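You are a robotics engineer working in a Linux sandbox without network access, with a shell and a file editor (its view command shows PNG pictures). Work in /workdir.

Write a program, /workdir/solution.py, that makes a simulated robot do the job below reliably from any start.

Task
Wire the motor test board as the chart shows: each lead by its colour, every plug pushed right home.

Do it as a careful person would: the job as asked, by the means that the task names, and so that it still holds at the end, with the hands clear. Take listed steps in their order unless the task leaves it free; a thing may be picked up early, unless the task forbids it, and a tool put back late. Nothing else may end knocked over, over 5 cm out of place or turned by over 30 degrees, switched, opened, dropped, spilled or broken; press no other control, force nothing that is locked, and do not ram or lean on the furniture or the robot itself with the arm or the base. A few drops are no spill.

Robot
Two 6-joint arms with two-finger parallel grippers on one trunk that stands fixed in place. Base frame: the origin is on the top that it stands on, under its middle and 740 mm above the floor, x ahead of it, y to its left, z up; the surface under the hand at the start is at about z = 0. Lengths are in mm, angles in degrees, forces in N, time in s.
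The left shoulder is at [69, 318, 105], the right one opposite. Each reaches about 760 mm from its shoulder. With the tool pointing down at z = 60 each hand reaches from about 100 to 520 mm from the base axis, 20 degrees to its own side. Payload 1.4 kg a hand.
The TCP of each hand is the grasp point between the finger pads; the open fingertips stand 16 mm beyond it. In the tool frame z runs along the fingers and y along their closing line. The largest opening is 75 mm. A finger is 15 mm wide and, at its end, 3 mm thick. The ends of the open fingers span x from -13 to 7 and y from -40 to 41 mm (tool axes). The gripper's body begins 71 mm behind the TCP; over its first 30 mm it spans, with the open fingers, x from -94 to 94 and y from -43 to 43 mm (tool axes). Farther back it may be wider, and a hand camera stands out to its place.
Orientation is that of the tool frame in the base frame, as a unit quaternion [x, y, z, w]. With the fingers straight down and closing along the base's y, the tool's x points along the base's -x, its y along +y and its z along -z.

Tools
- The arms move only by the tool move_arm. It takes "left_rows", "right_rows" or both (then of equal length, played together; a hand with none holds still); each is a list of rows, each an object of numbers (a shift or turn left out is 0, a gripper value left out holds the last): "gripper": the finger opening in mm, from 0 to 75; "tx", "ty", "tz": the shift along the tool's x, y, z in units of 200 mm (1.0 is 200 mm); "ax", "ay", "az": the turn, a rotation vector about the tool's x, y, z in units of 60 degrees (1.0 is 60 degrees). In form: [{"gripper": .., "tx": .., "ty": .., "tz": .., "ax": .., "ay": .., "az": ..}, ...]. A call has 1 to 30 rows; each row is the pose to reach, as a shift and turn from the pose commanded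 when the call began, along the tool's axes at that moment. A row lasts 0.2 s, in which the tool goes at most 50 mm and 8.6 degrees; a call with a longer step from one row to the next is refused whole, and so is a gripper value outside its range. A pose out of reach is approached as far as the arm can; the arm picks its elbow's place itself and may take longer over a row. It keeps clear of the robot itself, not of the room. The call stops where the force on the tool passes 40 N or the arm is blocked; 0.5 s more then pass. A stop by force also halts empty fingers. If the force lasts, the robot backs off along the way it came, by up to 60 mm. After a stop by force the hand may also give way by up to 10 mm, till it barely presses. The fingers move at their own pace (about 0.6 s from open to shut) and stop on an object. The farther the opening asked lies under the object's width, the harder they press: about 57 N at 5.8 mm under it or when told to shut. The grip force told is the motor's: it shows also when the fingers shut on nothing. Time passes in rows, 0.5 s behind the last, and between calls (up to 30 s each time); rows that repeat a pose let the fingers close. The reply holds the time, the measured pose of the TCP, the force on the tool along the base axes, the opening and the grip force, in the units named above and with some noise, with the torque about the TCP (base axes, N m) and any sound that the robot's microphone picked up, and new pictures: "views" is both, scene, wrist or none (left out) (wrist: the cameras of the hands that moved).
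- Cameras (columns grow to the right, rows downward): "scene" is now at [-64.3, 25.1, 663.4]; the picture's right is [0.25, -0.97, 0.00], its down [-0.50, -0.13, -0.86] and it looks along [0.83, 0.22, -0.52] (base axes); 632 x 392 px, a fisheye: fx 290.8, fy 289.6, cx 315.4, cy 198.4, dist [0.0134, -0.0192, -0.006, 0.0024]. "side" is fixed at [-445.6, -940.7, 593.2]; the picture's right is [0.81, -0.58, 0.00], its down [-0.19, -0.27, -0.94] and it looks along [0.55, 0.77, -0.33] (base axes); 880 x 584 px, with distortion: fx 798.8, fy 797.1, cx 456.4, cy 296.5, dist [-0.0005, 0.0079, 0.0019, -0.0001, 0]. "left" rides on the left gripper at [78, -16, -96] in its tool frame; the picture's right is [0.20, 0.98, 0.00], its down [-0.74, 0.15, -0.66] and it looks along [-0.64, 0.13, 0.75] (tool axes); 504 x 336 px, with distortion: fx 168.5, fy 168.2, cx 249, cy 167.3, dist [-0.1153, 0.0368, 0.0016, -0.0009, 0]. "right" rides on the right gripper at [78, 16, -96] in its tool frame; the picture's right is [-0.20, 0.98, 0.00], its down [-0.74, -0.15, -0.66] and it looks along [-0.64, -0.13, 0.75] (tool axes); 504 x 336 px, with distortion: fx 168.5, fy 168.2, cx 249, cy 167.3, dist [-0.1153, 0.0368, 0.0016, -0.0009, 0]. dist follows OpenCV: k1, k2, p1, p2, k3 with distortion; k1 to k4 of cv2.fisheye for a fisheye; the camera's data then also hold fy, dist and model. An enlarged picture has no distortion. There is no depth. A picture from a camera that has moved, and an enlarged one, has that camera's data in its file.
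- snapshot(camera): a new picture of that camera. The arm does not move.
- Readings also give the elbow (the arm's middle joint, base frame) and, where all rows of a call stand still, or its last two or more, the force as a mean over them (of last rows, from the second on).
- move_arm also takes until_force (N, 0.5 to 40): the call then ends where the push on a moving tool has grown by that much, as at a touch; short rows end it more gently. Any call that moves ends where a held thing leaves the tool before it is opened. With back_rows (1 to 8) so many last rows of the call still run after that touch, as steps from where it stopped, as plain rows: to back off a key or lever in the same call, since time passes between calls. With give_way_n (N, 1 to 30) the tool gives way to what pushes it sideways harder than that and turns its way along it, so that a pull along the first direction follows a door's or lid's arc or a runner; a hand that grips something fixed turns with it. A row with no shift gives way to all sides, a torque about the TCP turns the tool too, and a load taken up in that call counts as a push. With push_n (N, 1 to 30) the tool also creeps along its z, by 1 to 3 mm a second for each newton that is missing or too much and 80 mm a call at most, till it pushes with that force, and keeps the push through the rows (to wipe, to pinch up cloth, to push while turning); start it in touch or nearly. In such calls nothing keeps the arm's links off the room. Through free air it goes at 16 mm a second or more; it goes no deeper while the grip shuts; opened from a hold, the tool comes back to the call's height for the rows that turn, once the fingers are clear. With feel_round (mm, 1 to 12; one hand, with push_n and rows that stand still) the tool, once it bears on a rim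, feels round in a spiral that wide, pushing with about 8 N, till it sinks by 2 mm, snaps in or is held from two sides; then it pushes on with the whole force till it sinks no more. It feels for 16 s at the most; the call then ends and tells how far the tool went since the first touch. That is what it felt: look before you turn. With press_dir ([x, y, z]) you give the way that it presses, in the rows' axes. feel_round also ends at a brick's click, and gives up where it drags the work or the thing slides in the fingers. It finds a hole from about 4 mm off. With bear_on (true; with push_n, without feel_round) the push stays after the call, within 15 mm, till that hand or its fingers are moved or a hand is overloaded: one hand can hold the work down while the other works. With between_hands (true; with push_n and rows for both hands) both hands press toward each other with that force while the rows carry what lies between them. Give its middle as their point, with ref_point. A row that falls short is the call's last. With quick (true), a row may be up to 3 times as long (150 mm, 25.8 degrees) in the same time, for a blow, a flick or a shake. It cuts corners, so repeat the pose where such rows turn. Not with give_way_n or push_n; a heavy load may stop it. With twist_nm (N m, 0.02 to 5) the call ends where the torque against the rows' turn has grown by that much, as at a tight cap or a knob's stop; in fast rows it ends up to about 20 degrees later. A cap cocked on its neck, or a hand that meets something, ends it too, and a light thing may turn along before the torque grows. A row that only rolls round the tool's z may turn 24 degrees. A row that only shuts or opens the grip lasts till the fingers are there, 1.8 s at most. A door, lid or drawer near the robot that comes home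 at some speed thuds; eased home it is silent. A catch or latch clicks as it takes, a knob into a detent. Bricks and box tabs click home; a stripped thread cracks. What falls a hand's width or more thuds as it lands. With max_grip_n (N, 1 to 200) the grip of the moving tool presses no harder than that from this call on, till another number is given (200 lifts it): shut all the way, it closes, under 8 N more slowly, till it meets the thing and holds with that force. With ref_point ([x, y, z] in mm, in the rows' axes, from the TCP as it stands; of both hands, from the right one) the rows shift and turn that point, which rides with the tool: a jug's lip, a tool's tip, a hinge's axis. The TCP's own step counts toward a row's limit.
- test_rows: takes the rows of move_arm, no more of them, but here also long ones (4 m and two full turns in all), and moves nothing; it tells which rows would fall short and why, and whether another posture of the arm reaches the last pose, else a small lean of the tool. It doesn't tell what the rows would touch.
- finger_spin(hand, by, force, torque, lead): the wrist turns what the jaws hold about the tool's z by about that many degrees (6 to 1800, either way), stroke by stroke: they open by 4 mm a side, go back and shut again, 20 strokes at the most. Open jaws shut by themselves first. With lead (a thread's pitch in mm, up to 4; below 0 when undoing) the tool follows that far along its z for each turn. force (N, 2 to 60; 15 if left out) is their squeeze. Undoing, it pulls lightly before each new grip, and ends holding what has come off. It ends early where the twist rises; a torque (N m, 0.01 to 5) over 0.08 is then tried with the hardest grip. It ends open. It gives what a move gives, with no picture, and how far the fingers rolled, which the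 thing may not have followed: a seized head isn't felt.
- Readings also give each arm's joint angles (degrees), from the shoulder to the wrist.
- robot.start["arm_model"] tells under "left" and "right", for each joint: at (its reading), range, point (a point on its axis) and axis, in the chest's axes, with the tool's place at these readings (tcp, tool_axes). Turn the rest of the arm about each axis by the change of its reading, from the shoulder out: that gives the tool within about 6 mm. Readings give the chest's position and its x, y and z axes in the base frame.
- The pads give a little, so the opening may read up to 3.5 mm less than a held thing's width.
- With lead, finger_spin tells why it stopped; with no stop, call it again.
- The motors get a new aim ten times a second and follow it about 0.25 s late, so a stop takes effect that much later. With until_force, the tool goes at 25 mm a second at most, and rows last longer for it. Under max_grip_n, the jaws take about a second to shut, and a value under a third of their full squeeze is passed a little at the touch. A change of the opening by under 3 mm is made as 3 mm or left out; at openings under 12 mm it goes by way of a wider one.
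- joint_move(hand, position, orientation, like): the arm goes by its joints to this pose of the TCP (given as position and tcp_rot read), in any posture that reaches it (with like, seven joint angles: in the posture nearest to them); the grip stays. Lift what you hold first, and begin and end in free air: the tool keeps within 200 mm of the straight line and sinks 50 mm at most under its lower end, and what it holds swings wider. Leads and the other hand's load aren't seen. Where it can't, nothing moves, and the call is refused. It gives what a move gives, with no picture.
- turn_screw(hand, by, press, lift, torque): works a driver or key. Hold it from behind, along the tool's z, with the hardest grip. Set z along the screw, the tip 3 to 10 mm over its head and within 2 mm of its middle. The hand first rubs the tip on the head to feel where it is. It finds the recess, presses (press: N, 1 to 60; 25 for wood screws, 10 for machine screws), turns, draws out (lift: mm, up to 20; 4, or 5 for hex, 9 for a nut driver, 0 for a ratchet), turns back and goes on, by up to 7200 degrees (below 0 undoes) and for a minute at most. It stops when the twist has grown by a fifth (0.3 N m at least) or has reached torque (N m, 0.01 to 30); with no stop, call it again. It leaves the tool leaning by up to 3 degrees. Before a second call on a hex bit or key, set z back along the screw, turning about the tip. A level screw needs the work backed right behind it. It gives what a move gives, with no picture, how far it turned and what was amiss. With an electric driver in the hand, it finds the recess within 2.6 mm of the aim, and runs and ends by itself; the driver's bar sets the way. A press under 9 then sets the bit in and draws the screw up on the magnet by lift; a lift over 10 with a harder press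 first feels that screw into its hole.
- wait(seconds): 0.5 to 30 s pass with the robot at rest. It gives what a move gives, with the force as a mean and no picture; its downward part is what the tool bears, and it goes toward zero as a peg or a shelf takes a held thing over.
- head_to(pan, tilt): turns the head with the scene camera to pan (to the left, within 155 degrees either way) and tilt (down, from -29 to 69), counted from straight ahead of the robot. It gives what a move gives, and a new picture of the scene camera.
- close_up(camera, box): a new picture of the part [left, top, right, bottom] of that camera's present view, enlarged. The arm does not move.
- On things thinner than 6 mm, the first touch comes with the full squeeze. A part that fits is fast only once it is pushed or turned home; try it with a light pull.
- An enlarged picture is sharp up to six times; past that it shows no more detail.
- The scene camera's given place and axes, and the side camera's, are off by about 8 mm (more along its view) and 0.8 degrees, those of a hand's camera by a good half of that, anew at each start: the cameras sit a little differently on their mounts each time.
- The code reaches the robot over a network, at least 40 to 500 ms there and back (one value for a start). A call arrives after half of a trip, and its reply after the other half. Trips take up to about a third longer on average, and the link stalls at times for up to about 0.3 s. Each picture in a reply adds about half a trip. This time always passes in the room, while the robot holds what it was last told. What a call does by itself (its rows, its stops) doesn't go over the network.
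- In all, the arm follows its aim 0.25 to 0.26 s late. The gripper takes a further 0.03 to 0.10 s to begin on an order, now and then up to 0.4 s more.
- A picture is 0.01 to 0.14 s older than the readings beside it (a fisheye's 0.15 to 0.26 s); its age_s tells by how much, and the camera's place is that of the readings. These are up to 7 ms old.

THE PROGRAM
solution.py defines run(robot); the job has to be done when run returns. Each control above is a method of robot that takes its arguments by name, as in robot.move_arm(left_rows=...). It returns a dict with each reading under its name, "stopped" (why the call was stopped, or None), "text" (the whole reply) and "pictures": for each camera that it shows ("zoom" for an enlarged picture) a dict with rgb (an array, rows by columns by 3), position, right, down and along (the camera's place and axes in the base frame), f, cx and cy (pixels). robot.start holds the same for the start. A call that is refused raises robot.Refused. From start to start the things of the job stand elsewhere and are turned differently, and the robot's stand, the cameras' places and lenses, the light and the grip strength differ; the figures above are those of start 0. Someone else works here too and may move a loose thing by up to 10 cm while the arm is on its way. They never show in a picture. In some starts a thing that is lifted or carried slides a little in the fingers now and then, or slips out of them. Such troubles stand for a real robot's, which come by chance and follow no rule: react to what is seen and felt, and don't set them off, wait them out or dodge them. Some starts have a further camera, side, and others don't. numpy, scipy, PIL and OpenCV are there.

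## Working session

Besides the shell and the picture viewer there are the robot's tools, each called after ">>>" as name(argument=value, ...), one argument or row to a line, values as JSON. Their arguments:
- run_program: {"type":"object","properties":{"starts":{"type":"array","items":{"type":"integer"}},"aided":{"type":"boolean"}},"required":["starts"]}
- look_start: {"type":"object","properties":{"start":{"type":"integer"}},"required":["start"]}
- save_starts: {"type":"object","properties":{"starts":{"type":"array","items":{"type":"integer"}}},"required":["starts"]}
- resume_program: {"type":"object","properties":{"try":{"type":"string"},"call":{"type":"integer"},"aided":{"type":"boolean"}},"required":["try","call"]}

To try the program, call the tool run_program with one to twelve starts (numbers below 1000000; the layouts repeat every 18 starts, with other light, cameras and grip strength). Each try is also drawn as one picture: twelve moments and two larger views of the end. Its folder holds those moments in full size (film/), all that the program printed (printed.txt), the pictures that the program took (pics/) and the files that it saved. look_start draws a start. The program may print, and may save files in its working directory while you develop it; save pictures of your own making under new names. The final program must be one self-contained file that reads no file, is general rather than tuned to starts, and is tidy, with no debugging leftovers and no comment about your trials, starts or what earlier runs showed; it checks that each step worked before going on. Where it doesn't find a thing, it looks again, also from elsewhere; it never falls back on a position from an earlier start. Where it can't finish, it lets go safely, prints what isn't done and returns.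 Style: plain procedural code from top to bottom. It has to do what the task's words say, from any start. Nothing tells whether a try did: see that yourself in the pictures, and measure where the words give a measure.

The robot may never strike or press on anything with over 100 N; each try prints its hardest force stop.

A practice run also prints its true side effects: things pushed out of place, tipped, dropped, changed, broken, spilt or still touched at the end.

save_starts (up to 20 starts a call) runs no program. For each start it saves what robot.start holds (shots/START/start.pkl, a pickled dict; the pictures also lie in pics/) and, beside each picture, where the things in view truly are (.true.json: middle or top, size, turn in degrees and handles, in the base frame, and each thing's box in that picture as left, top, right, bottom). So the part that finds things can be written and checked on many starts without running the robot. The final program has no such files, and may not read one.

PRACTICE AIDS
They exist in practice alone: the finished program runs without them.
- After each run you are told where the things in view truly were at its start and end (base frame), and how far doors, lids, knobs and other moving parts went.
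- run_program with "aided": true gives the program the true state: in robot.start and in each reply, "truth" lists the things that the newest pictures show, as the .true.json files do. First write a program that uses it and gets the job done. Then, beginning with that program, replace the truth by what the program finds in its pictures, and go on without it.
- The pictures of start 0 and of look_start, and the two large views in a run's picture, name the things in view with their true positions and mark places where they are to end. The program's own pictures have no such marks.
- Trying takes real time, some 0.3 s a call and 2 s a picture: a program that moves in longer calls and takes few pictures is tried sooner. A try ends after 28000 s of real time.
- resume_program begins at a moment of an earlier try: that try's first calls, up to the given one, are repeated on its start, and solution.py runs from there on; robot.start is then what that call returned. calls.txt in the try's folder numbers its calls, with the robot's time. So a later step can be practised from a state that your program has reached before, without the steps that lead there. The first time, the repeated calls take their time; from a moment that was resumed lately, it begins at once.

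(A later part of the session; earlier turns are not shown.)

```bash
cd /workdir && cat src/p4_see.py
```

```text
# ---------------------------------------------------------------- chart and room

def hue_saturation_value(rgb):
    return np.moveaxis(cv2.cvtColor(np.float32(rgb) + 1, cv2.COLOR_RGB2HSV), -1, 0)


def four_corners(points):
    """Corners of a four-sided patch of pixels, clockwise from its top left."""
    hull = cv2.convexHull(np.float32(points))
    corners = cv2.approxPolyN(hull, 4).reshape(4, 2)
    return corners[np.argsort(heading((corners - corners.mean(0)).T))]


def colour_name(rgb, paper):
    hue, saturation, value = hue_saturation_value([[rgb / paper * 200]]).ravel()
    if saturation > 0.45 and value > 65:
        return min(HUES, key=lambda name: abs(wrap(hue - HUES[name])))
    return "black" if value < 90 else "white" if value > 206 else None


def read_chart(job, view):
    """The two sockets of each colour and the foot of the sheet, or None if the picture does not tell."""
    hue, saturation, value = hue_saturation_value(cv2.GaussianBlur(view["rgb"], (0, 0), 0.7))
    green = (np.abs(hue - 115) < 35) & (saturation > 0.12) & (saturation < 0.4) & (value > 50)
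    green = ndimage.binary_opening(green, np.ones((3, 3)))
    labels, count = ndimage.label(ndimage.binary_dilation(green, iterations=6))
    near, far, right, left, _ = BLOCKS[0]
    drawn = np.float32([[far, left], [far, right], [near, right], [near, left]])
    for label in range(1, count + 1):
        pixels = np.argwhere(green & (labels == label))[:, ::-1]
        if len(pixels) < 1200 or length(to_board(job["board"], on_level(view, pixels.mean(0), TOP))) < 120:
            continue
        plan = cv2.getPerspectiveTransform(drawn, four_corners(pixels))

        def colour_at(spots):
            return np.median(sample(view["rgb"], cv2.perspectiveTransform(spots[None], plan)[0]), 0)

        paper = colour_at(np.array([[x, y] for x in (-30, 10, 50) for y in (-160, 135, 160)], float))
        wiring = {}
        for name, spot in SOCKETS.items():
            wiring.setdefault(colour_name(colour_at(spot + 2.5 * circle(12)), paper), []).append(name)
        if None not in wiring and all(len(ends) == 2 for ends in wiring.values()):
            return wiring, on_level(view, cv2.perspectiveTransform(SHEET[None, 2:], plan)[0], 0)
    return None


def find_chart(job):
    """Read the wiring off the chart and note the chart as something to keep clear of."""
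    for y, radius in ((-140, 270), (-140, 200), (0, 400), (200, 300), (-400, 300)):
        reading = read_chart(job, look_from_head(job, from_board(job["board"], [260, y, 140]), radius))
        if reading:
            job["wiring"], foot = reading
            x, y, _ = to_board(job["board"], foot).T
            job["chart"] = (job["board"], (x.mean(), x.mean() + 200, y.min(), y.max(), 340))
            return
    raise Trouble("the chart cannot be read")


def table_edge(view, azimuth, nearest):
    """The clearest long step from dark table to light wall in about that direction: (normal, distance)."""
    light = np.log(cv2.GaussianBlur(view["rgb"][..., 2], (0, 0), 1) + 8)
    distances, best = np.arange(nearest, nearest + 700, 4.0), (-np.inf, None, None)
    for normal in direction(azimuth + np.arange(-8, 8.1, 0.5)):
        points = distances[:, None, None] * normal + np.arange(-1000, 1000, 10)[:, None] * np.cross(UP, normal)
        step = sample(light, to_pixel(view, points + 14 * normal)) - sample(light, to_pixel(view, points - 8 * normal))
        votes = ((ramp(step, 0.15, 0.5) - ramp(step, -0.15, -0.5)) * in_picture(view, points, 5)).sum(1)
        if votes.max() > best[0]:
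            best = (votes.max(), normal, distances[votes.argmax()])
    return best[1:]


def note_heaps(job, view):
    """Enter wide, strongly coloured things such as cloths in the map of heights (5 mm cells)."""
    grid = level_grid((-100, -1000), (900, 1000), 5, 0)
    hue, saturation, _ = hue_saturation_value(sample(view["rgb"], to_pixel(view, grid)))
    heap = ndimage.binary_opening((saturation > 0.58) & in_picture(view, grid), iterations=3)
    heap = ndimage.binary_fill_holes(ndimage.binary_closing(heap, iterations=3))
    job["heaps"] = np.maximum(job["heaps"], np.minimum(7 * ndimage.distance_transform_edt(heap), 130))


def ground(job, points):
    """Height of the table, the board or a block under each point."""
    x, y, _ = np.moveaxis(to_board(job["board"], at_height(points, 0))[..., None], -2, 0)
    x0, x1, y0, y1, top = np.array([PLATE, *BLOCKS, *MOTORS]).T
    return (top * ((x > x0) & (x < x1) & (y > y0) & (y < y1))).max(-1)


def outside_boxes(frame, boxes, points):
    """How far each point is from the nearest of some boxes, which stand in a frame like the board's."""
    x0, x1, y0, y1, top = np.array(boxes).T
    x, y, z = np.moveaxis(to_board(frame, points)[..., None], -2, 0)
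    return np.max([x0 - x, x - x1, y0 - y, y - y1, z - top], 0).min(-1)


def room_around(job, points):
    """How far each point is from the table and everything known to stand on or around it."""
    plugs = [(x - 7, x + 7, y - 7, y + 7, TOP + 45) for x, y in map(SOCKETS.get, job["seated"])]
    gaps = [outside_boxes(job["board"], [PLATE, *BLOCKS, *MOTORS, *plugs], points)]
    if job["chart"]:
        gaps.append(outside_boxes(job["chart"][0], job["chart"][1:], points))
    cells = np.moveaxis((points[..., :2] + [100, 1000]) / 5, -1, 0)
    gaps.append(points[..., 2] - ndimage.map_coordinates(job["heaps"], cells, order=1))
    gaps += [distance - points @ normal for normal, distance in job["walls"]]
    gaps += [np.maximum(length(points[..., :2] - base[:2]) - 60, points[..., 2] - 170) for base in ARM_BASE.values()]
    gaps.append(length(points[..., :2]) - 60)
    return np.min(gaps, 0)


def gripper_points(hand, gap):
    """Points on the fingers, the housing and the camera, in the tool's frame."""
    fingers = [(x, side * min(gap / 2 + 3 + 30 * part, 47), 16 - 88 * part)
               for part in (0, 0.07, 0.14, 0.2, 0.35, 0.5, 0.65, 0.8, 1) for side in (-1, 1)
               for x in np.linspace(7, -4 - 86 * part, 6)]
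    housing = itertools.product((-88, -44, 0), (-42, 0, 42), (-75, -130, -200))
    camera = itertools.product((74, 102), MIRROR[hand] * np.array([0, 15, 30]), (-96, -124))
    bracket = itertools.product((20, 40, 58), (-15, 0, 15), (-92,))
    return np.array([*fingers, *housing, *camera, *bracket], float)


def clear(job, hand, pose, gap, margin):
    """Whether the gripper keeps a margin at a pose; toward the fingertips the margin shrinks to nothing."""
    outline = gripper_points(hand, gap)
    points = pose[0] + outline @ pose[1].T
    upper_arm = np.linspace(*chain(hand, joints_of(hand, pose))[1][1:3], 8)
    room = np.minimum(room_around(job, points), length(points[:, None] - upper_arm).min(1) - 42)
    return reach_of(hand, pose[0]) > 135 and (room > np.minimum(margin, 0.38 * (16 - outline[:, 2])) - 1.5).all()


def survey(job):
    """Find what the arms have to keep clear of: the chart, the walls and any heaps on the table."""
    find_chart(job)
    x, y, _ = job["board"]
    job["heaps"] = np.zeros_like(job["heaps"])
    note_heaps(job, look_from_head(job, np.array([x + 80, y - 420, 0]), 380))
    view = look_from_head(job, np.array([x + 130, y + 400, 0]), 380)
    note_heaps(job, view)
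    job["walls"] = [table_edge(view, 90, y + 400), table_edge(view, 0, x + 300)]


# ---------------------------------------------------------------- travelling

def raised(job, hand, pose, height, reach=None):
    """Motor angles above a pose, or moved in or out to a reach; the tool leans outward if it has to."""
    outward, z = unit(at_height(pose[0] - ARM_BASE[hand], 0)), max(height, pose[0][2])
    reach, lean = max(reach or reach_of(hand, pose[0]), min(NEAREST, 90 + 0.7 * z)), 0
    for _ in range(60):
        place = at_height(ARM_BASE[hand] + reach * outward, z)
        joints = motor_angles(job, hand, (place, turn(lean * np.cross(outward, UP)) @ pose[1]))
        if joints[3] > JOINT_MAX[3] - 1:
            lean += 3
        elif joints[2] < JOINT_MIN[2]:
            reach -= 10
        else:
            break
    return np.clip(joints, JOINT_MIN, JOINT_MAX)


def travel_height(job, start, end):
    """A short way is taken directly; a long one above the board, or above the arches of the leads on it."""
    if length((end - start)[:2]) < 70:
        return 0
    way = np.linspace(start, end, 20)[:, :2]
    return 190 if any(length(way - socket_place(job["board"], name)[:2]).min() < 150 for name in job["seated"]) else 130


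def on_tether(job, route):
    """A route drawn in so far that the held lead stays slack, if its other end is plugged in."""
    if job["tether"] is None:
        return route
    ways = np.array([position for position, _ in route]) - job["tether"]
    reach = np.maximum(np.linspace(*length(ways[[0, -1]]), len(ways)), SLACK_LEAD)
    ways *= np.minimum(reach / length(ways), 1)[:, None]
    return [(job["tether"] + way, rotation) for way, (_, rotation) in zip(ways, route)]


def travel(job, hand, pose, height=None, hanging=0, **options):
    """Go to a pose through free air: up, round whatever is in the way of the hand or its load, and down."""
    start, gap, routes = true_pose(job, hand), opening(job, hand), []
    height = height or max(travel_height(job, start[0], pose[0]), start[0][2], pose[0][2])
    unavoidable = 2.0 * sum(not clear(job, hand, end, gap, 25) for end in (start, pose))
    for first, last in ((None, None), (None, 380), (380, None), (240, 240), (300, 300), (380, 380)):
        stops = [raised(job, hand, end, height, reach)
                 for end, reach in ((start, None), (start, first), (pose, last), (pose, None))]
        across = [true_pose(job, hand, stops[0])]
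        for here, there in zip(stops, stops[1:]):
            count = int(np.ceil(np.abs((there - here) / JOINT_STEP).max()))
            across += [true_pose(job, hand, joints) for joints in np.linspace(here, there, count + 1)[1:]]
        route = on_tether(job, line(start, across[0], 40) + across[1:] + line(across[-1], pose, 40))
        faults = sum(1 + 5 * (not clear(job, hand, each, gap, 3)) for each in route
                     if not clear(job, hand, each, gap, 25))
        if hanging:
            faults += 0.1 * (room_around(job, np.array([each[0] for each in across]) - hanging * UP) < 70).sum()
        routes.append((faults + 0.05 * len(route), route))
        if faults <= unavoidable:
            break
    move(job, hand, min(routes, key=lambda route: route[0])[1], step=49, **options)


def park(job, hand, stance=STANCES[0]):
    azimuth, radius = -MIRROR[hand] * stance[0], stance[1]
    pose = (at_height(ARM_BASE[hand] + radius * direction(azimuth), 160), tool_rotation(azimuth, 10))
    if length(true_pose(job, hand)[0] - pose[0]) > 40:
        travel(job, hand, pose)


# ---------------------------------------------------------------- finding plugs

def tint(view, colour, near):
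    """How much each pixel looks like the body of a plug of that colour, and like a pin (both 0 to 1)."""
    rgb = cv2.GaussianBlur(view["rgb"], (0, 0), 0.6)
    hue, saturation, value = hue_saturation_value(rgb)
    cell = max(1.0, 2 * view["lens"][0, 0] / length(near - view["place"]))
    coarse = cv2.resize(np.uint8(np.minimum(rgb, 255)), None, fx=1 / cell, fy=1 / cell, interpolation=cv2.INTER_AREA)
    around = cv2.medianBlur(coarse.max(2), 25)
    wide = [cv2.morphologyEx(coarse.max(2), kind, cv2.getStructuringElement(cv2.MORPH_ELLIPSE, (11, 11)))
            for kind in (cv2.MORPH_OPEN, cv2.MORPH_CLOSE)]
    lighter, darker = (value / (cv2.resize(each, value.shape[::-1]) + 1.0)
                       for each in (np.maximum(around, wide[0]), np.minimum(around, wide[1])))
    if colour in HUES:
        width, least = {"red": (16, 0.4), "yellow": (17, 0.57), "green": (35, 0.3), "blue": (25, 0.38)}[colour]
        body = (ramp(np.abs(wrap(hue - HUES[colour])), width, width - 7)
                * ramp(saturation, least, least + 0.17) * ramp(value, 12, 30))
    elif colour == "white":
        body = ramp(lighter, 1.1, 1.5) * ramp(saturation, 0.24, 0.14)
    else:
        body = ramp(darker, 0.95, 0.7) * ramp(saturation, 0.28, 0.16)
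    glint = ramp(lighter, 1.15, 1.8) * ramp(saturation, 0.28, 0.16)
    glint = cv2.dilate(np.float32(glint), np.ones((int(cell) | 1,) * 2, np.uint8))
    return np.dstack([np.float32(body), cv2.GaussianBlur(glint, (0, 0), cell / 3)])


def outline_score(view, image, middles, ways, edge):
    """How well a tint fills the outlines of plugs, probed edge mm to either side, and glints at their pins."""
    rays = unit(middles - view["place"])
    sides = unit(np.cross(ways, rays))
    forward = np.cross(rays, sides)
    bulge = forward * np.abs((ways * rays).sum(-1, keepdims=True))
    # A probe is (along the plug, to its side, round its end, straight on).
    inner = [(-7, 0, 0, 0), (0, 0, 0, 0), (7, 0, 0, 0), (-24, 0, 0, 0)]
    outer = [(0, -11, 0, 0), (0, 11, 0, 0), (PIN_END, 0, 0, 6), (PIN_END, 0, 0, 3)]
    for side in (-1, 1):
        for along in (-21.5, -19, -9, -5, -1, 3, 7, 11):
            radius = np.interp(along, PLUG_ALONG, PLUG_RADIUS)
            inner.append((along, side * max(radius - edge, 0), 0, 0))
            outer.append((along, side * (radius + edge), 0, 0))
        for along, out, end in ((SHOULDER, 3.6, 1), (SHOULDER, 4.6, 1), (-12.5, 4.8, -1)):
            rim = end * np.sqrt(BODY_RADIUS ** 2 - out ** 2)
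            inner.append((along, side * (out - edge / 2), rim, -end * edge))
            outer.append((along, side * (out + edge / 2), rim, end * edge))
    pin = [(19, 0, 0, 0), (21, 0, 0, 0), (20, -8, 0, 0), (20, 8, 0, 0), (PIN_END, 0, 0, 6)]
    points = middles[:, None] + np.array(inner + outer + pin) @ np.stack([ways, sides, bulge, forward], 1)
    body, glint = np.moveaxis(sample(image, to_pixel(view, points)), -1, 0)
    filled = (body * in_picture(view, points))[:, :len(inner)].mean(1) - body[:, len(inner):-len(pin)].mean(1)
    return filled * (0.6 + 0.5 * (glint[:, -5:-3].mean(1) - glint[:, -3:].mean(1)))


def in_sight(job, view, points):
    """Whether no arm, seated plug or chart stands between a camera and each point."""
    things = [(socket_place(job["board"], name) + z * UP, 9) for name in job["seated"] for z in (5, 15, 25, 35)]
    for hand in HANDS:
        pose = true_pose(job, hand)
        if length(pose[0] - view["place"]) < 160:
            continue
        joints = np.vstack([at_height(ARM_BASE[hand], 0), chain(hand, read_joints(job, hand))[1][1:5], pose[0]])
        for ends, radii in zip(zip(joints, joints[1:]), ((70, 55), (46, 50), (50, 35), (35, 35), (55, 25))):
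            things += zip(np.linspace(*ends, 10), np.linspace(*radii, 10))
    middles, radii = map(np.array, zip(*things))
    misses = length(np.cross(unit(points - view["place"])[:, None], middles - view["place"]))
    frame, (front, _, right, left, _) = job["chart"]
    eye, spots = to_board(frame, view["place"]), to_board(frame, points)
    crossing = eye[1] + (spots[:, 1] - eye[1]) * (front - eye[0]) / np.maximum(spots[:, 0] - eye[0], 1)
    return (misses > radii).all(1) & ~((spots[:, 0] > front + 15) & (crossing > right + 15) & (crossing < left - 15))


def best_of(score, start, spread, rounds=9, count=200):
    """Parameters near start with the highest score, by narrowing random search."""
    random = np.random.default_rng(0)
    best, spread = np.array(start, float), np.array(spread, float)
    for _ in range(rounds):
        trials = best + spread * random.normal(size=(count, len(best))) * (random.random((count, len(best))) < 0.6)
        trials[0] = best
        scores = score(trials)
        best, spread = trials[scores.argmax()], spread * 0.72
    return best, scores.max()


def lying_plugs(job, parameters):
    """Plugs from rows of (x, y, azimuth, elevation), each resting on what is under it."""
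    ways = direction(parameters[:, 2], parameters[:, 3])
    along = np.array([-22.5, -17, -11, -5, 1, 7, 13.5, 18, 22.5])
    under = ground(job, parameters[:, None, :2] + along[:, None] * ways[:, None, :2])
    rest = (under + np.interp(along, PLUG_ALONG, PLUG_RADIUS) - along * ways[:, 2:]).max(1)
    return np.c_[parameters[:, :2], rest], ways


def fit_lying_plug(job, view, image, start, edges):
    """Refine a lying plug in a tint; where the picture leaves a choice, it lies low, and not with its pin up."""
    spread = np.array([4, 4, 10, 10.0])
    for edge in edges:
        def score(parameters):
            middles, ways = lying_plugs(job, parameters)
            odd = 0.008 * (middles[:, 2] - ground(job, middles)) + np.maximum(-0.04 * ways[:, 2], 0.3 * ways[:, 2])
            return outline_score(view, image, middles, ways, edge) - odd

        start, _ = best_of(score, start, spread)
        spread /= 2.5
    middles, ways = lying_plugs(job, start[None])
    return (middles[0], ways[0]), outline_score(view, image, middles, ways, edges[-1])[0]


def find_plugs(job, view, colour, near, radius):
    """The loose plugs of a colour that a picture shows around a place, the clearest first."""
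    image = tint(view, colour, near)
    grid = level_grid(near - radius, near + radius, 2, 0)
    grid[..., 2] = ground(job, grid) + BODY_RADIUS
    plan = sample(image, to_pixel(view, grid))[..., 0] * in_picture(view, grid)
    blob = cv2.GaussianBlur(plan, (0, 0), 2) - 0.7 * cv2.GaussianBlur(plan, (0, 0), 8)
    peaks = (blob == ndimage.maximum_filter(blob, 5)) & (blob > 0.33)
    peaks[peaks] = (room_around(job, grid[peaks] + 40 * UP) > 0) & in_sight(job, view, grid[peaks])
    fine = np.clip(1.4 * length(near - view["place"]) / view["lens"][0, 0], 0.8, 1.8)
    found = []
    for spot in grid[peaks][np.argsort(-blob[peaks])[:40]]:
        trials = np.array([[*(spot + shift * direction(azimuth))[:2], azimuth, 0]
                           for azimuth in range(0, 360, 10) for shift in (-7, -2, 3)])
        scores = outline_score(view, image, at_height(trials, spot[2]), direction(trials[:, 2]), 2.5)
        if scores.max() > 0.25:
            start = trials[scores.argmax()]
            fits = [fit_lying_plug(job, view, image, start + [0, 0, flip, 0], (2.2, fine)) for flip in (0, 180)]
            found.append(max(fits, key=lambda fit: fit[1]))
    plugs = []
    for plug, quality in sorted(found, key=lambda fit: -fit[1]):
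        if quality > 0.42 and all(length(plug[0] - other[0]) > 14 for other, _ in plugs):
            plugs.append((plug, quality))
    return plugs



# ---------------------------------------------------------------- watching the board

def look_at_board(job):
    """The head's view of the board, and an image of it in which shade counts for less than colour."""
    view = look_from_head(job, from_board(job["board"], [20, 0, TOP]), 250)
    image = cv2.GaussianBlur(np.log(view["rgb"] + 15), (0, 0), 1.2)
    return view, image - np.float32(0.6) * image.mean(2, keepdims=True)


def remember_board(job):
    """Note what the board looks like, point by point, and what shows where plugs will stand."""
    view, image = look_at_board(job)
    points = level_grid((PLATE[0] - 9, PLATE[2] - 9), (PLATE[1] + 9, PLATE[3] + 9), 4, 0).reshape(-1, 3)
    points += np.random.default_rng(0).uniform(-2, 2, points.shape)
    points[:, 2] = ground(job, from_board(job["board"], points))
    job["looks"] = points, sample(image, to_pixel(view, from_board(job["board"], points)))
    job["empty looks"] = {name: above_socket(job, view, image, name) for name in SOCKETS}


def above_socket(job, view, image, name):
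    return sample(image, to_pixel(view, socket_place(job["board"], name) + np.arange(0, 24, 1.5)[:, None] * UP))


def track_board(job):
    """Follow the board if it has been shifted; returns the head's view and image of it."""
    view, image = look_at_board(job)
    board = job["board"]
    for every, spread, rounds, count in ((13, [60, 60, 10], 11, 200), (1, [1.5, 1.5, 0.5], 6, 50)):
        points, colours = (each[::every] for each in job["looks"])

        def likeness(boards):
            seen = sample(image, to_pixel(view, np.array([from_board(each, points) for each in boards])))
            return 1 - ramp(length(seen - colours), 0, 0.25).mean(1)

        board, _ = best_of(likeness, board, spread, rounds, count)
    before, after = likeness([job["board"], board])
    if after > max(before + 0.01, 0.3) and length((board - job["board"]) * [1, 1, 2]) > 1.5:
        job["board"] = board
    return view, image


def inspect(job):
    """With the hands out of the way, see where the board is and whether a plug has come out again."""
    for hand in HANDS:
        park(job, hand)
    view, image = track_board(job)
    for name, colour in list(job["seated"].items()):
        if np.median(length(above_socket(job, view, image, name) - job["empty looks"][name])) < 0.07:
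            print(f"{colour} lead: the plug has come out of socket {name}")
            del job["seated"][name]
```

```bash
cd /workdir && cat src/p5_job.py
```

```text
# ---------------------------------------------------------------- picking

def grasp_pose(job, plug, tilt, roll=0, twist=0, along=GRIP_AT):
    """The tool's pose with its pads on a lying plug and its tips on what the plug lies on."""
    azimuth = heading(plug[1]) + 180 + twist
    rotation = turn(roll * direction(azimuth)) @ tool_rotation(azimuth, tilt)
    grip = plug[0] + along * plug[1]
    corners = grip + (list(itertools.product((-3, 5), (-4, 4), (16,))) - PAD) @ rotation.T
    floor = np.clip(ground(job, corners).max(), grip[2] - BODY_RADIUS, grip[2] - 3)
    return grip - rotation @ PAD + (floor - corners[:, 2].min()) * UP, rotation


def backed_off(pose, distance):
    return pose[0] + distance * unit(UP - pose[1][:, 2]), pose[1]


def can_stand(job, hand, pose, gap):
    """Whether the tool can come down to a pose."""
    above = backed_off(pose, 45)
    # A tool that leans to one side lands on its lower finger and sinks as it shuts.
    landed = (pose[0] + (gap / 2 - 2) * abs(pose[1][2, 1]) * UP, pose[1])
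    return (slack(job, hand, pose) > 3 and slack(job, hand, above) > 1
            and clear(job, hand, landed, gap, 10) and clear(job, hand, above, gap + 12, 10))


def grasp_choices(job, hand, plug):
    """(cost, pose, room between the fingers) of the grasps within reach.

    From a cost of 200 on, a grasp is only good for moving the plug.
    """
    for tilt, roll, twist, flip in itertools.product(range(-25, 46, 7), (0, 9, -9, 18, -18, 28, -28),
                                                     (0, 15, -15, 30, -30, 45, -45), (0, 180)):
        for along in (GRIP_AT, 4, 12, -13):
            pose = grasp_pose(job, plug, tilt, roll, twist + flip, along)
            if along == GRIP_AT and slack(job, hand, pose) < 2:
                break
            angle = held_angle((None, plug[1] @ pose[1]))
            usable = 0 < angle < 100 and abs(twist) <= 30 and along == GRIP_AT
            cost = roll ** 2 / 6 + 1.5 * abs(twist) + (tilt + 25 if usable else 200 + abs(tilt) + abs(along))
            cost += sum(150 if length(turn_between(pose[1], rotation)) < 20 else 80
                        for place, rotation in job["failed grasps"] if length(plug[0] - place) < 8)
            for gap, risk in ((28, 0), (22, 20), (16, 100), (9, 250)):
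                yield cost + risk, pose, gap


def plan_grasp(job, hand, plug, like=None):
    """The best of a hand's grasp choices that has room; rather one that is like a given pose."""
    def rank(choice):
        return choice[0] + (length(turn_between(like[1], choice[1][1])) if like else 0)

    for cost, pose, gap in sorted(grasp_choices(job, hand, plug), key=rank):
        if can_stand(job, hand, pose, gap):
            return cost, pose, gap
    return np.inf, None, None


def holds_plug(job, hand):
    return 7.5 < opening(job, hand) < 12


def holds_lead(job, hand):
    return 1.5 < opening(job, hand) < 12


def pick(job, hand, colour, plug):
    """Take a plug off the table; returns the plug in the tool's frame."""
    _, pose, gap = plan_grasp(job, hand, plug)
    for _ in range(4):
        if pose is None:
            raise Trouble("the plug is out of reach")
        planned = pose
        travel(job, hand, backed_off(pose, 45), grip=40)
        settle(job, hand)
        found = find_plugs(job, look_from_hand(job, hand, ball(plug[0], 55)), colour, plug[0], 55)
        if not found:
            job["mistaken"].append(plug[0])
            raise Trouble("the plug is not where it seemed to be")
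        plug, _ = min(found, key=lambda other: length(other[0][0] - plug[0]) - 60 * other[1])
        _, pose, gap = plan_grasp(job, hand, plug, planned)
        if pose and length(pose[0] - planned[0]) < 15 and length(turn_between(pose[1], planned[1])) < 18:
            break
    else:
        raise Trouble("the plug does not show clearly")
    slide(job, hand, (pose[0] + 22 * UP, pose[1]), 15, grip=np.clip(gap - 2, 18, 24))
    come_down(job, hand, PAD, tool_point(pose, PAD), 1.3, 4)
    set_grip(job, hand, 0)
    position, rotation = true_pose(job, hand)
    if not holds_lead(job, hand):
        job["failed grasps"].append((plug[0], pose[1]))
        raise Trouble("the fingers did not close on the plug alone")
    job["held"] = (plug[0] - position) @ rotation * [1, 0, 1], unit(plug[1] @ rotation * [1, 0, 1])
    for name in filled_sockets(job, colour):
        job["tether"] = socket_place(job["board"], name) + 45 * UP
    slide(job, hand, backed_off(pose, 45), 15)
    return job["held"]


def let_go(job, hand):
    """Open the fingers a little and draw them off."""
    relax(job, hand)
    set_grip(job, hand, 26)
    job["tether"] = None
    slide(job, hand, backed_off(true_pose(job, hand), 55), 15)


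# ---------------------------------------------------------------- standing a plug up

def held_angle(held):
    return np.degrees(np.arctan2(held[1][0], held[1][2]))


def hinge(held):
    """The point that a held plug turns about between the pads."""
    return held[0] + HEEL * held[1]


def swung(held, angle):
    way = turn([0, angle, 0]) @ UP
    return hinge(held) - HEEL * way, way


def look_at_held(job, hand, held):
    """An enlarged picture of the held plug's front end, as a view in the tool's frame."""
    pose = true_pose(job, hand)
    return in_frame(look_from_hand(job, hand, ball(tool_point(pose, held[0] + SHOULDER * held[1]), 20)), pose)


def front_score(view, image, middles, ways):
    """How well the edges and the tint in an image fit the shoulders and pins of plugs."""
    rays = unit(middles + SHOULDER * ways - view["place"])
    sides = unit(np.cross(ways, rays))[:, None]
    forward = np.cross(rays[:, None], sides)
    away = (ways * rays).sum(-1)[:, None, None]
    squash = np.abs(away) + 0.02
    # A probe lies on a circle round the plug: (along the plug, radius, angle from straight ahead).
    probes = [(SHOULDER - 0.1, BODY_RADIUS - 0.1, angle) for angle in (12, 34, 46, 58)]
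    probes += [(11, BODY_RADIUS, 90), (19.5, PIN_RADIUS, 90), (20.7, PIN_RADIUS, 90)]
    probes += [(PIN_END, 1.75, angle) for angle in (5, 18, 32, 45)]
    along, radius, angle = np.array([(a, r, side * b) for a, r, b in probes for side in (-1, 1)]).T[..., None]
    sine, cosine = np.sin(np.radians(angle)), np.cos(np.radians(angle))
    points = middles[:, None] + along * ways[:, None] + radius * (sine * sides + squash * cosine * forward)
    # A pin that points toward the camera hides the middle of the shoulder and shows its own foot.
    points[:, :2] += np.minimum(away, 0) * 8.2 * forward
    normals = 0.2 * unit(squash * sine * sides + cosine * forward)
    steps = sample(image, to_pixel(view, points - normals)) - sample(image, to_pixel(view, points + normals))
    edges = length(steps[..., :3])
    inside, outside = (sample(image, to_pixel(view, (points + out * normals)[:, :10]))[..., 3] for out in (-3, 3))
    return (edges / (edges + 0.4)).mean(1) + (inside - outside) @ np.r_[0.05, 0.05, [0.015] * 8]


def fit_held(views, colour, held, slide_spread, angle_spread):
    """The held plug as the pictures show it, given what was expected and how surely; and how clear it is."""
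    images = [np.dstack([cv2.GaussianBlur(np.log(view["rgb"] + 15), (0, 0), 1.2), tint(view, colour, held[0])[..., 0]])
              for view in views]

    def plugs(changes):
        along, across, aside, angle = changes.T[..., None]
        ways = direction(0, 90 - held_angle(held) - angle[:, 0])
        return hinge(held) + (along - HEEL) * ways + across * np.cross([0, 1, 0], ways) + aside * [0, 1, 0], ways

    def score(changes):
        fits = np.mean([front_score(view, image, *plugs(changes)) for view, image in zip(views, images)], 0)
        return fits - 0.015 * np.log1p((changes / [slide_spread, 1, 1, angle_spread]) ** 2).sum(1)

    angles = np.arange(-9, 112, 3) - held_angle(held)
    grid = np.array(list(itertools.product(np.arange(-16, 16, 0.35), (0,), np.arange(-3, 4) * 0.55, angles)))
    fits = [best_of(score, start, [0.3, 0.5, 0.2, 1.2], 6, 120) for start in grid[score(grid).argsort()[-8:]]]
    best, clearness = max(fits, key=lambda fit: fit[1])
    middles, ways = plugs(best[None])
    return (middles[0], ways[0]), clearness


def swing_pose(held, wall, part):
    """The tool's pose when part (0 to 1) of the swing against a wall is done."""
    spot, normal = wall
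    first_tilt = max(HELD_ANGLE, held_angle(held) - 55)
    rotation = tool_rotation(heading(normal), first_tilt + min(part, 1) * (HELD_ANGLE - first_tilt))
    lean = (held_angle(held) - first_tilt) * (1 - part)
    heel = spot + PIN_RADIUS * normal + SWING_ARM * direction(heading(normal), 90 - lean) - lean / 25 * UP
    return heel - rotation @ hinge(held), rotation


def swing(job, hand, held, wall):
    """Hold the plug lightly and draw its pin against a wall until the plug stands upright."""
    def out(pose):
        return (tool_point(pose, hinge(held)) - wall[0]) @ wall[1] - PIN_RADIUS

    position, rotation = swing_pose(held, wall, 0)
    start = (position + 4 * wall[1], rotation)
    travel(job, hand, (start[0] + 18 * UP, rotation))
    come_down(job, hand, PAD, tool_point(start, PAD), 1.8, 0)
    set_grip(job, hand, 0, LIGHT_GRIP)
    parts = np.linspace(1, 0, 21)
    outs = [out(swing_pose(held, wall, part)) for part in parts]
    for _ in range(12):
        left = out(true_pose(job, hand))
        if left < 2.5:
            break
        position, rotation = pose = swing_pose(held, wall, min(np.interp(left, outs, parts) + 0.08, 1))
        press_on(job, hand, (position + (max(left - 7, -2) - out(pose)) * wall[1], rotation))
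    set_grip(job, hand, 0)
    slide(job, hand, (true_pose(job, hand)[0] + 6 * wall[1] + 24 * UP, rotation), 12)


def firmly_held(job, hand, held):
    x, _, z = hinge(held)
    return holds_plug(job, hand) and -14 < x < 2 and -1 < z < 14.5 and 2 < held_angle(held) < 106


def find_wall(job, hand, held, sockets):
    """A spot on a block's side, near the sockets, where a hand can swing its plug: (spot, normal)."""
    walls = []
    for x0, x1, y0, y1, _ in BLOCKS:
        walls += [((x, y), azimuth) for x, azimuth in ((x0, 180), (x1, 0)) for y in np.arange(y0 + 14, y1 - 13, 12)]
        walls += [((x, y), azimuth) for y, azimuth in ((y0, -90), (y1, 90)) for x in np.arange(x0 + 14, x1 - 13, 10)]
    middle = np.mean([SOCKETS[name] for name in sockets], 0)
    for place, azimuth in sorted(walls, key=lambda wall: length(wall[0] - middle)):
        wall = (from_board(job["board"], at_height(place, TOP - 9)), direction(azimuth + job["board"][2]))
        if ground(job, wall[0] + 28 * wall[1]) < TOP and all(
                can_stand(job, hand, swing_pose(held, wall, part), 24) for part in (0, 0.5, 1)):
            return wall
    return None


def stand_up(job, hand, held, colour):
    """Bring the held plug in line with the fingers; returns it and the view that shows it so."""
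    sockets, expected = job["wiring"][colour], held
    wall = find_wall(job, hand, held, sockets)
    rotation = swing_pose(held, wall, 0)[1]
    travel(job, hand, (at_height(wall[0], TOP + 16) - rotation @ pin_end(held), rotation))
    track_board(job)
    for swings_left in range(3, -1, -1):
        view = look_at_held(job, hand, expected)
        held, clearness = fit_held([view], colour, expected, 3, 8)
        job["held"] = held
        if clearness < 0.3 or not firmly_held(job, hand, held):
            raise Trouble("the plug has slipped in the fingers")
        if held_angle(held) < HELD_ANGLE + 12 and way_in(job, hand, held, empty_sockets(job, colour)[0]) is not None:
            return held, view
        wall = find_wall(job, hand, held, sockets)
        if wall is None or not swings_left or held_angle(held) < HELD_ANGLE + 4:
            break
        swing(job, hand, held, wall)
        expected = swung(held, HELD_ANGLE + 4)
    raise Trouble("the plug cannot be stood up")


# ---------------------------------------------------------------- plugging in

def pin_end(plug):
    return plug[0] + PIN_END * plug[1]


def upright_pose(held, azimuth, place):
    """The tool's pose that holds the plug upright with the end of its pin at a place."""
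    rotation = tool_rotation(azimuth, held_angle(held))
    return place - rotation @ pin_end(held), rotation


def way_in(job, hand, held, name):
    """An azimuth at which a hand can push its plug into a socket, or None."""
    socket = socket_place(job["board"], name)
    outward = np.clip(heading(socket - ARM_BASE[hand]), -60, 60)
    job = dict(job, seated=set(job["seated"]) - {name})
    for azimuth in outward + np.array([0, 20, -20, 40, -40, 60, -60, 80, -80]):
        if can_stand(job, hand, upright_pose(held, azimuth, socket - 9 * UP), 26):
            return azimuth
    return None


def usual_hold():
    return swung((PAD - GRIP_AT * direction(0), direction(0)), HELD_ANGLE)


def takers(job, name):
    """The hands that can push a plug into a socket, rather those that have reach to spare."""
    for angles in ((12, 28), (18, 28), (25,)):
        hands = [hand for hand in HANDS
                 if all(way_in(job, hand, swung(usual_hold(), angle), name) is not None for angle in angles)]
        if hands:
            break
    return sorted(hands, key=lambda hand: reach_of(hand, socket_place(job["board"], name)))


def sunk(job, hand, held):
    """How far the pin's end is below the sockets' tops."""
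    return TOP - tool_point(true_pose(job, hand), pin_end(held))[2]


def touch_and_look(job, hand, held, colour, view, socket, azimuth, side):
    """Rest the pin beside a socket; returns the held plug and the socket's place as they show there."""
    beside = socket + 2 * direction(azimuth) + 10.5 * side * direction(azimuth + 90)
    travel(job, hand, upright_pose(held, azimuth, beside + 12 * UP))
    come_down(job, hand, pin_end(held), beside, 2, 7)
    close = look_at_held(job, hand, held)
    held, _ = fit_held([close, view], colour, held, 2, 3)
    pose = true_pose(job, hand)
    ray = unit(pin_end(held) - close["place"])
    depth_error = sunk(job, hand, held) / (pose[1] @ ray)[2]
    if abs(depth_error) > 10 or not firmly_held(job, hand, held):
        raise Trouble("the plug has slipped in the fingers")
    seen, clearness = socket_near(out_of_frame(close, pose), socket)
    return (held[0] + depth_error * ray, held[1]), seen if clearness > 0.3 else socket


def push_home(job, hand, held, azimuth, place):
    """Push down on a pin that rests at a place, and once more after it snaps in; returns whether it is home."""
    job["sounds"].clear()
    home = motor_angles(job, hand, upright_pose(held, azimuth, place - 9 * UP))
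    with contextlib.suppress(Trouble):
        for force in (8, 17, 22, 26, 29):
            snapped = bool(job["sounds"])
            drive(job, hand, [pushing(hand, home, pin_end(held), -force * UP)], step=10)
            if snapped and force > 20 or sunk(job, hand, held) < 3:
                break
    drive(job, hand, [pushing(hand, home, pin_end(held), -3 * UP)], step=15)
    relax(job, hand)
    return job["sounds"][-1:] == ["snap"] and sunk(job, hand, held) > 6


def plug_in(job, hand, held, colour, view, name):
    """Set the pin on a socket, and around it if it does not drop in there, and push the plug home."""
    azimuth = way_in(job, hand, held, name)
    around = level_grid((-4, -4), (4.1, 4.1), 0.5, 0).reshape(-1, 3)
    for side in (1, -1, 1):
        plug, socket = touch_and_look(job, hand, held, colour, view, socket_place(job["board"], name), azimuth,
                                      side * (np.sign(azimuth) or 1))
        chances = np.exp(-length(around) ** 2 / 5)
        for _ in range(4):
            aim = socket + around[((length(around[:, None] - around) < 1.6) @ chances).argmax()]
            slide(job, hand, upright_pose(plug, azimuth, aim + 7 * UP), 12)
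            come_down(job, hand, pin_end(plug), aim, 0.7, 8)
            landed = at_height(tool_point(true_pose(job, hand), pin_end(plug)), TOP)
            if sunk(job, hand, plug) > 0.5 and push_home(job, hand, plug, azimuth, landed):
                return
            chances *= ramp(length(socket + around - landed), 0.5, 2) + 0.1
    raise Trouble(f"the plug does not go into socket {name}")


def pull_out(job, hand, name):
    """Take a plug out of its socket again; returns the plug in the tool's frame."""
    middle, way = swung(usual_hold(), 25)
    socket, azimuth = socket_place(job["board"], name), way_in(job, hand, (middle, way), name)
    if azimuth is None:
        raise Trouble(f"socket {name} is out of reach")
    held = job["held"] = (middle + [1, 0, -5], way)
    position, rotation = pose = upright_pose(held, azimuth, socket - 8.5 * UP)
    travel(job, hand, (position + 14 * UP - 28 * direction(azimuth), rotation), grip=30)
    slide(job, hand, (position + 8 * UP, rotation), 10)
    come_down(job, hand, PAD, tool_point(pose, PAD), 1.3, 0)
    set_grip(job, hand, 0)
    if not holds_plug(job, hand):
        raise Trouble(f"the fingers did not close on the plug in socket {name}")
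    job["sounds"].clear()
    joints = read_joints(job, hand)
    for force in (7, 11, 14, 17, 20, 24):
        drive(job, hand, [pushing(hand, joints, pin_end(held), force * UP)], step=10)
        if "pop" in job["sounds"] or sunk(job, hand, held) < -8:
            del job["seated"][name]
            slide(job, hand, (position + 40 * UP, rotation), 15)
            return held
    let_go(job, hand)
    raise Trouble(f"the plug does not come out of socket {name}")


# ---------------------------------------------------------------- laying plugs down

def flat_room(job, plug, step=1):
    """How much empty ground, level within a step, lies all round a plug, up to 50 mm."""
    radii = np.arange(5, 55, 5)
    points = plug[0] + radii[:, None, None] * at_height(circle(16), 0)
    level = np.abs(ground(job, points) + BODY_RADIUS - plug[0][2]) < step
    return 5 * np.cumprod((level & (room_around(job, points + 30 * UP) > 14)).all(1)).sum()


def lying_at(job, place, azimuth):
    return at_height(place, ground(job, place) + BODY_RADIUS), direction(azimuth)


def handiness(job, hand, plug):
    """A quick guess at the cost of a hand's grasp on a plug that comes to lie about like this."""
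    for tilt in (-25, -15, -5, 5):
        poses = [backed_off(grasp_pose(job, plug, tilt, 0, twist), 45) for twist in (-12, 12)]
        if all(slack(job, hand, pose) > 4 for pose in poses) and clear(job, hand, grasp_pose(job, plug, tilt), 22, 25):
            return tilt + 25
    return 200


def spots_near(job, name):
    """Ways for a plug to lie while the other end of its lead is in a socket."""
    socket = socket_place(job["board"], name)
    spots = [lying_at(job, socket + distance * direction(azimuth), azimuth)
             for distance in (165, 150, 180, 135, 195) for azimuth in range(0, 360, 8)]
    return [spot for spot in spots if spot[0][2] < TOP and flat_room(job, spot) >= 20]


def hanging_pose(job, hand, place, height):
    """A pose of the tool at that height from which the lead's other plug hangs over a place."""
    outward = at_height(place - ARM_BASE[hand], 0)
    place = at_height(ARM_BASE[hand], 0) + max(length(outward) - HANG_OUT, NEAREST) * unit(outward)
    return true_pose(job, hand, raised(job, hand, (place, tool_rotation(heading(outward), 30)), height, 700))


def trail(job, hand, socket, next_hands, earlier):
    """The direction from a socket in which a lead's loose plug is easy to take, wherever it comes to rest."""
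    def cost(azimuth):
        spots = [lying_at(job, socket + distance * direction(azimuth), azimuth) for distance in (135, 155, 180, 215)]
        cramped = reach_of(hand, spots[-1][0]) < NEAREST + 15
        awkward = min(sum(handiness(job, each, spot) for spot in spots[:3]) for each in next_hands or HANDS)
        roomy = sum((spot[0][2] < TOP) * np.sqrt(flat_room(job, spot, 13)) for spot in spots)
        tried = sum(length(spots[1][0] - place) < 50 for place in earlier)
        return 300 * cramped + awkward - 20 * roomy + 120 * tried

    return direction(min(range(0, 360, 6), key=cost))


def lay_other_plug(job, hand, colour, sockets):
    """Lift the whole lead, set its hanging plug down and trail it toward the first socket."""
    socket = socket_place(job["board"], sockets[0])
    way = trail(job, hand, socket, takers(job, sockets[1]), job["trails"].setdefault(colour, []))
    job["trails"][colour].append(socket + 150 * way)
    job["last seen"][colour] = [socket + 150 * way]
    travel(job, hand, hanging_pose(job, hand, socket + 225 * way, CARRY_HEIGHT), CARRY_HEIGHT, HANG_DOWN)
    if not holds_plug(job, hand):
        raise Trouble("the plug has slipped out of the fingers")
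    move(job, hand, [hanging_pose(job, hand, socket + distance * way, HANG_DOWN - down)
                     for distance, down in ((225, -50), (225, 0), (190, 35), (140, 60), (90, 70))], step=22)


def put_down(job, hand, held, colour, taker):
    """Lay the held plug down where the taker can get a good grasp on it."""
    tethers = filled_sockets(job, colour)
    places = [(x, y, 0) for x in range(-100, 101, 50) for y in (-250, 250, -320, 320)] + [(-190, 0, 0)]
    spots = spots_near(job, tethers[0]) if tethers else [
        lying_at(job, place, azimuth) for place in from_board(job["board"], places) for azimuth in range(0, 360, 30)]
    forward, here = np.sign(held[1][0]), true_pose(job, hand)[0]
    tilt = np.clip(held_angle(held) - 90 * forward, -25, 35)
    for spot in sorted(spots, key=lambda spot: (handiness(job, taker, spot) - 2 * flat_room(job, spot)
                                                + 0.05 * length(spot[0] - here))):
        for lean in (0, 12, -12, 24):
            position, rotation = grasp_pose(job, spot, tilt + lean, 0, 90 - 90 * forward)
            lowest = tool_point((position, rotation), pin_end(held))[2]
            pose = (position + max(3, spot[0][2] - lowest) * UP, rotation)
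            if can_stand(job, hand, pose, 26):
                travel(job, hand, pose)
                let_go(job, hand)
                job["last seen"][colour] = [spot[0]]
                return
    raise Trouble("there is nowhere to put the plug down")
```

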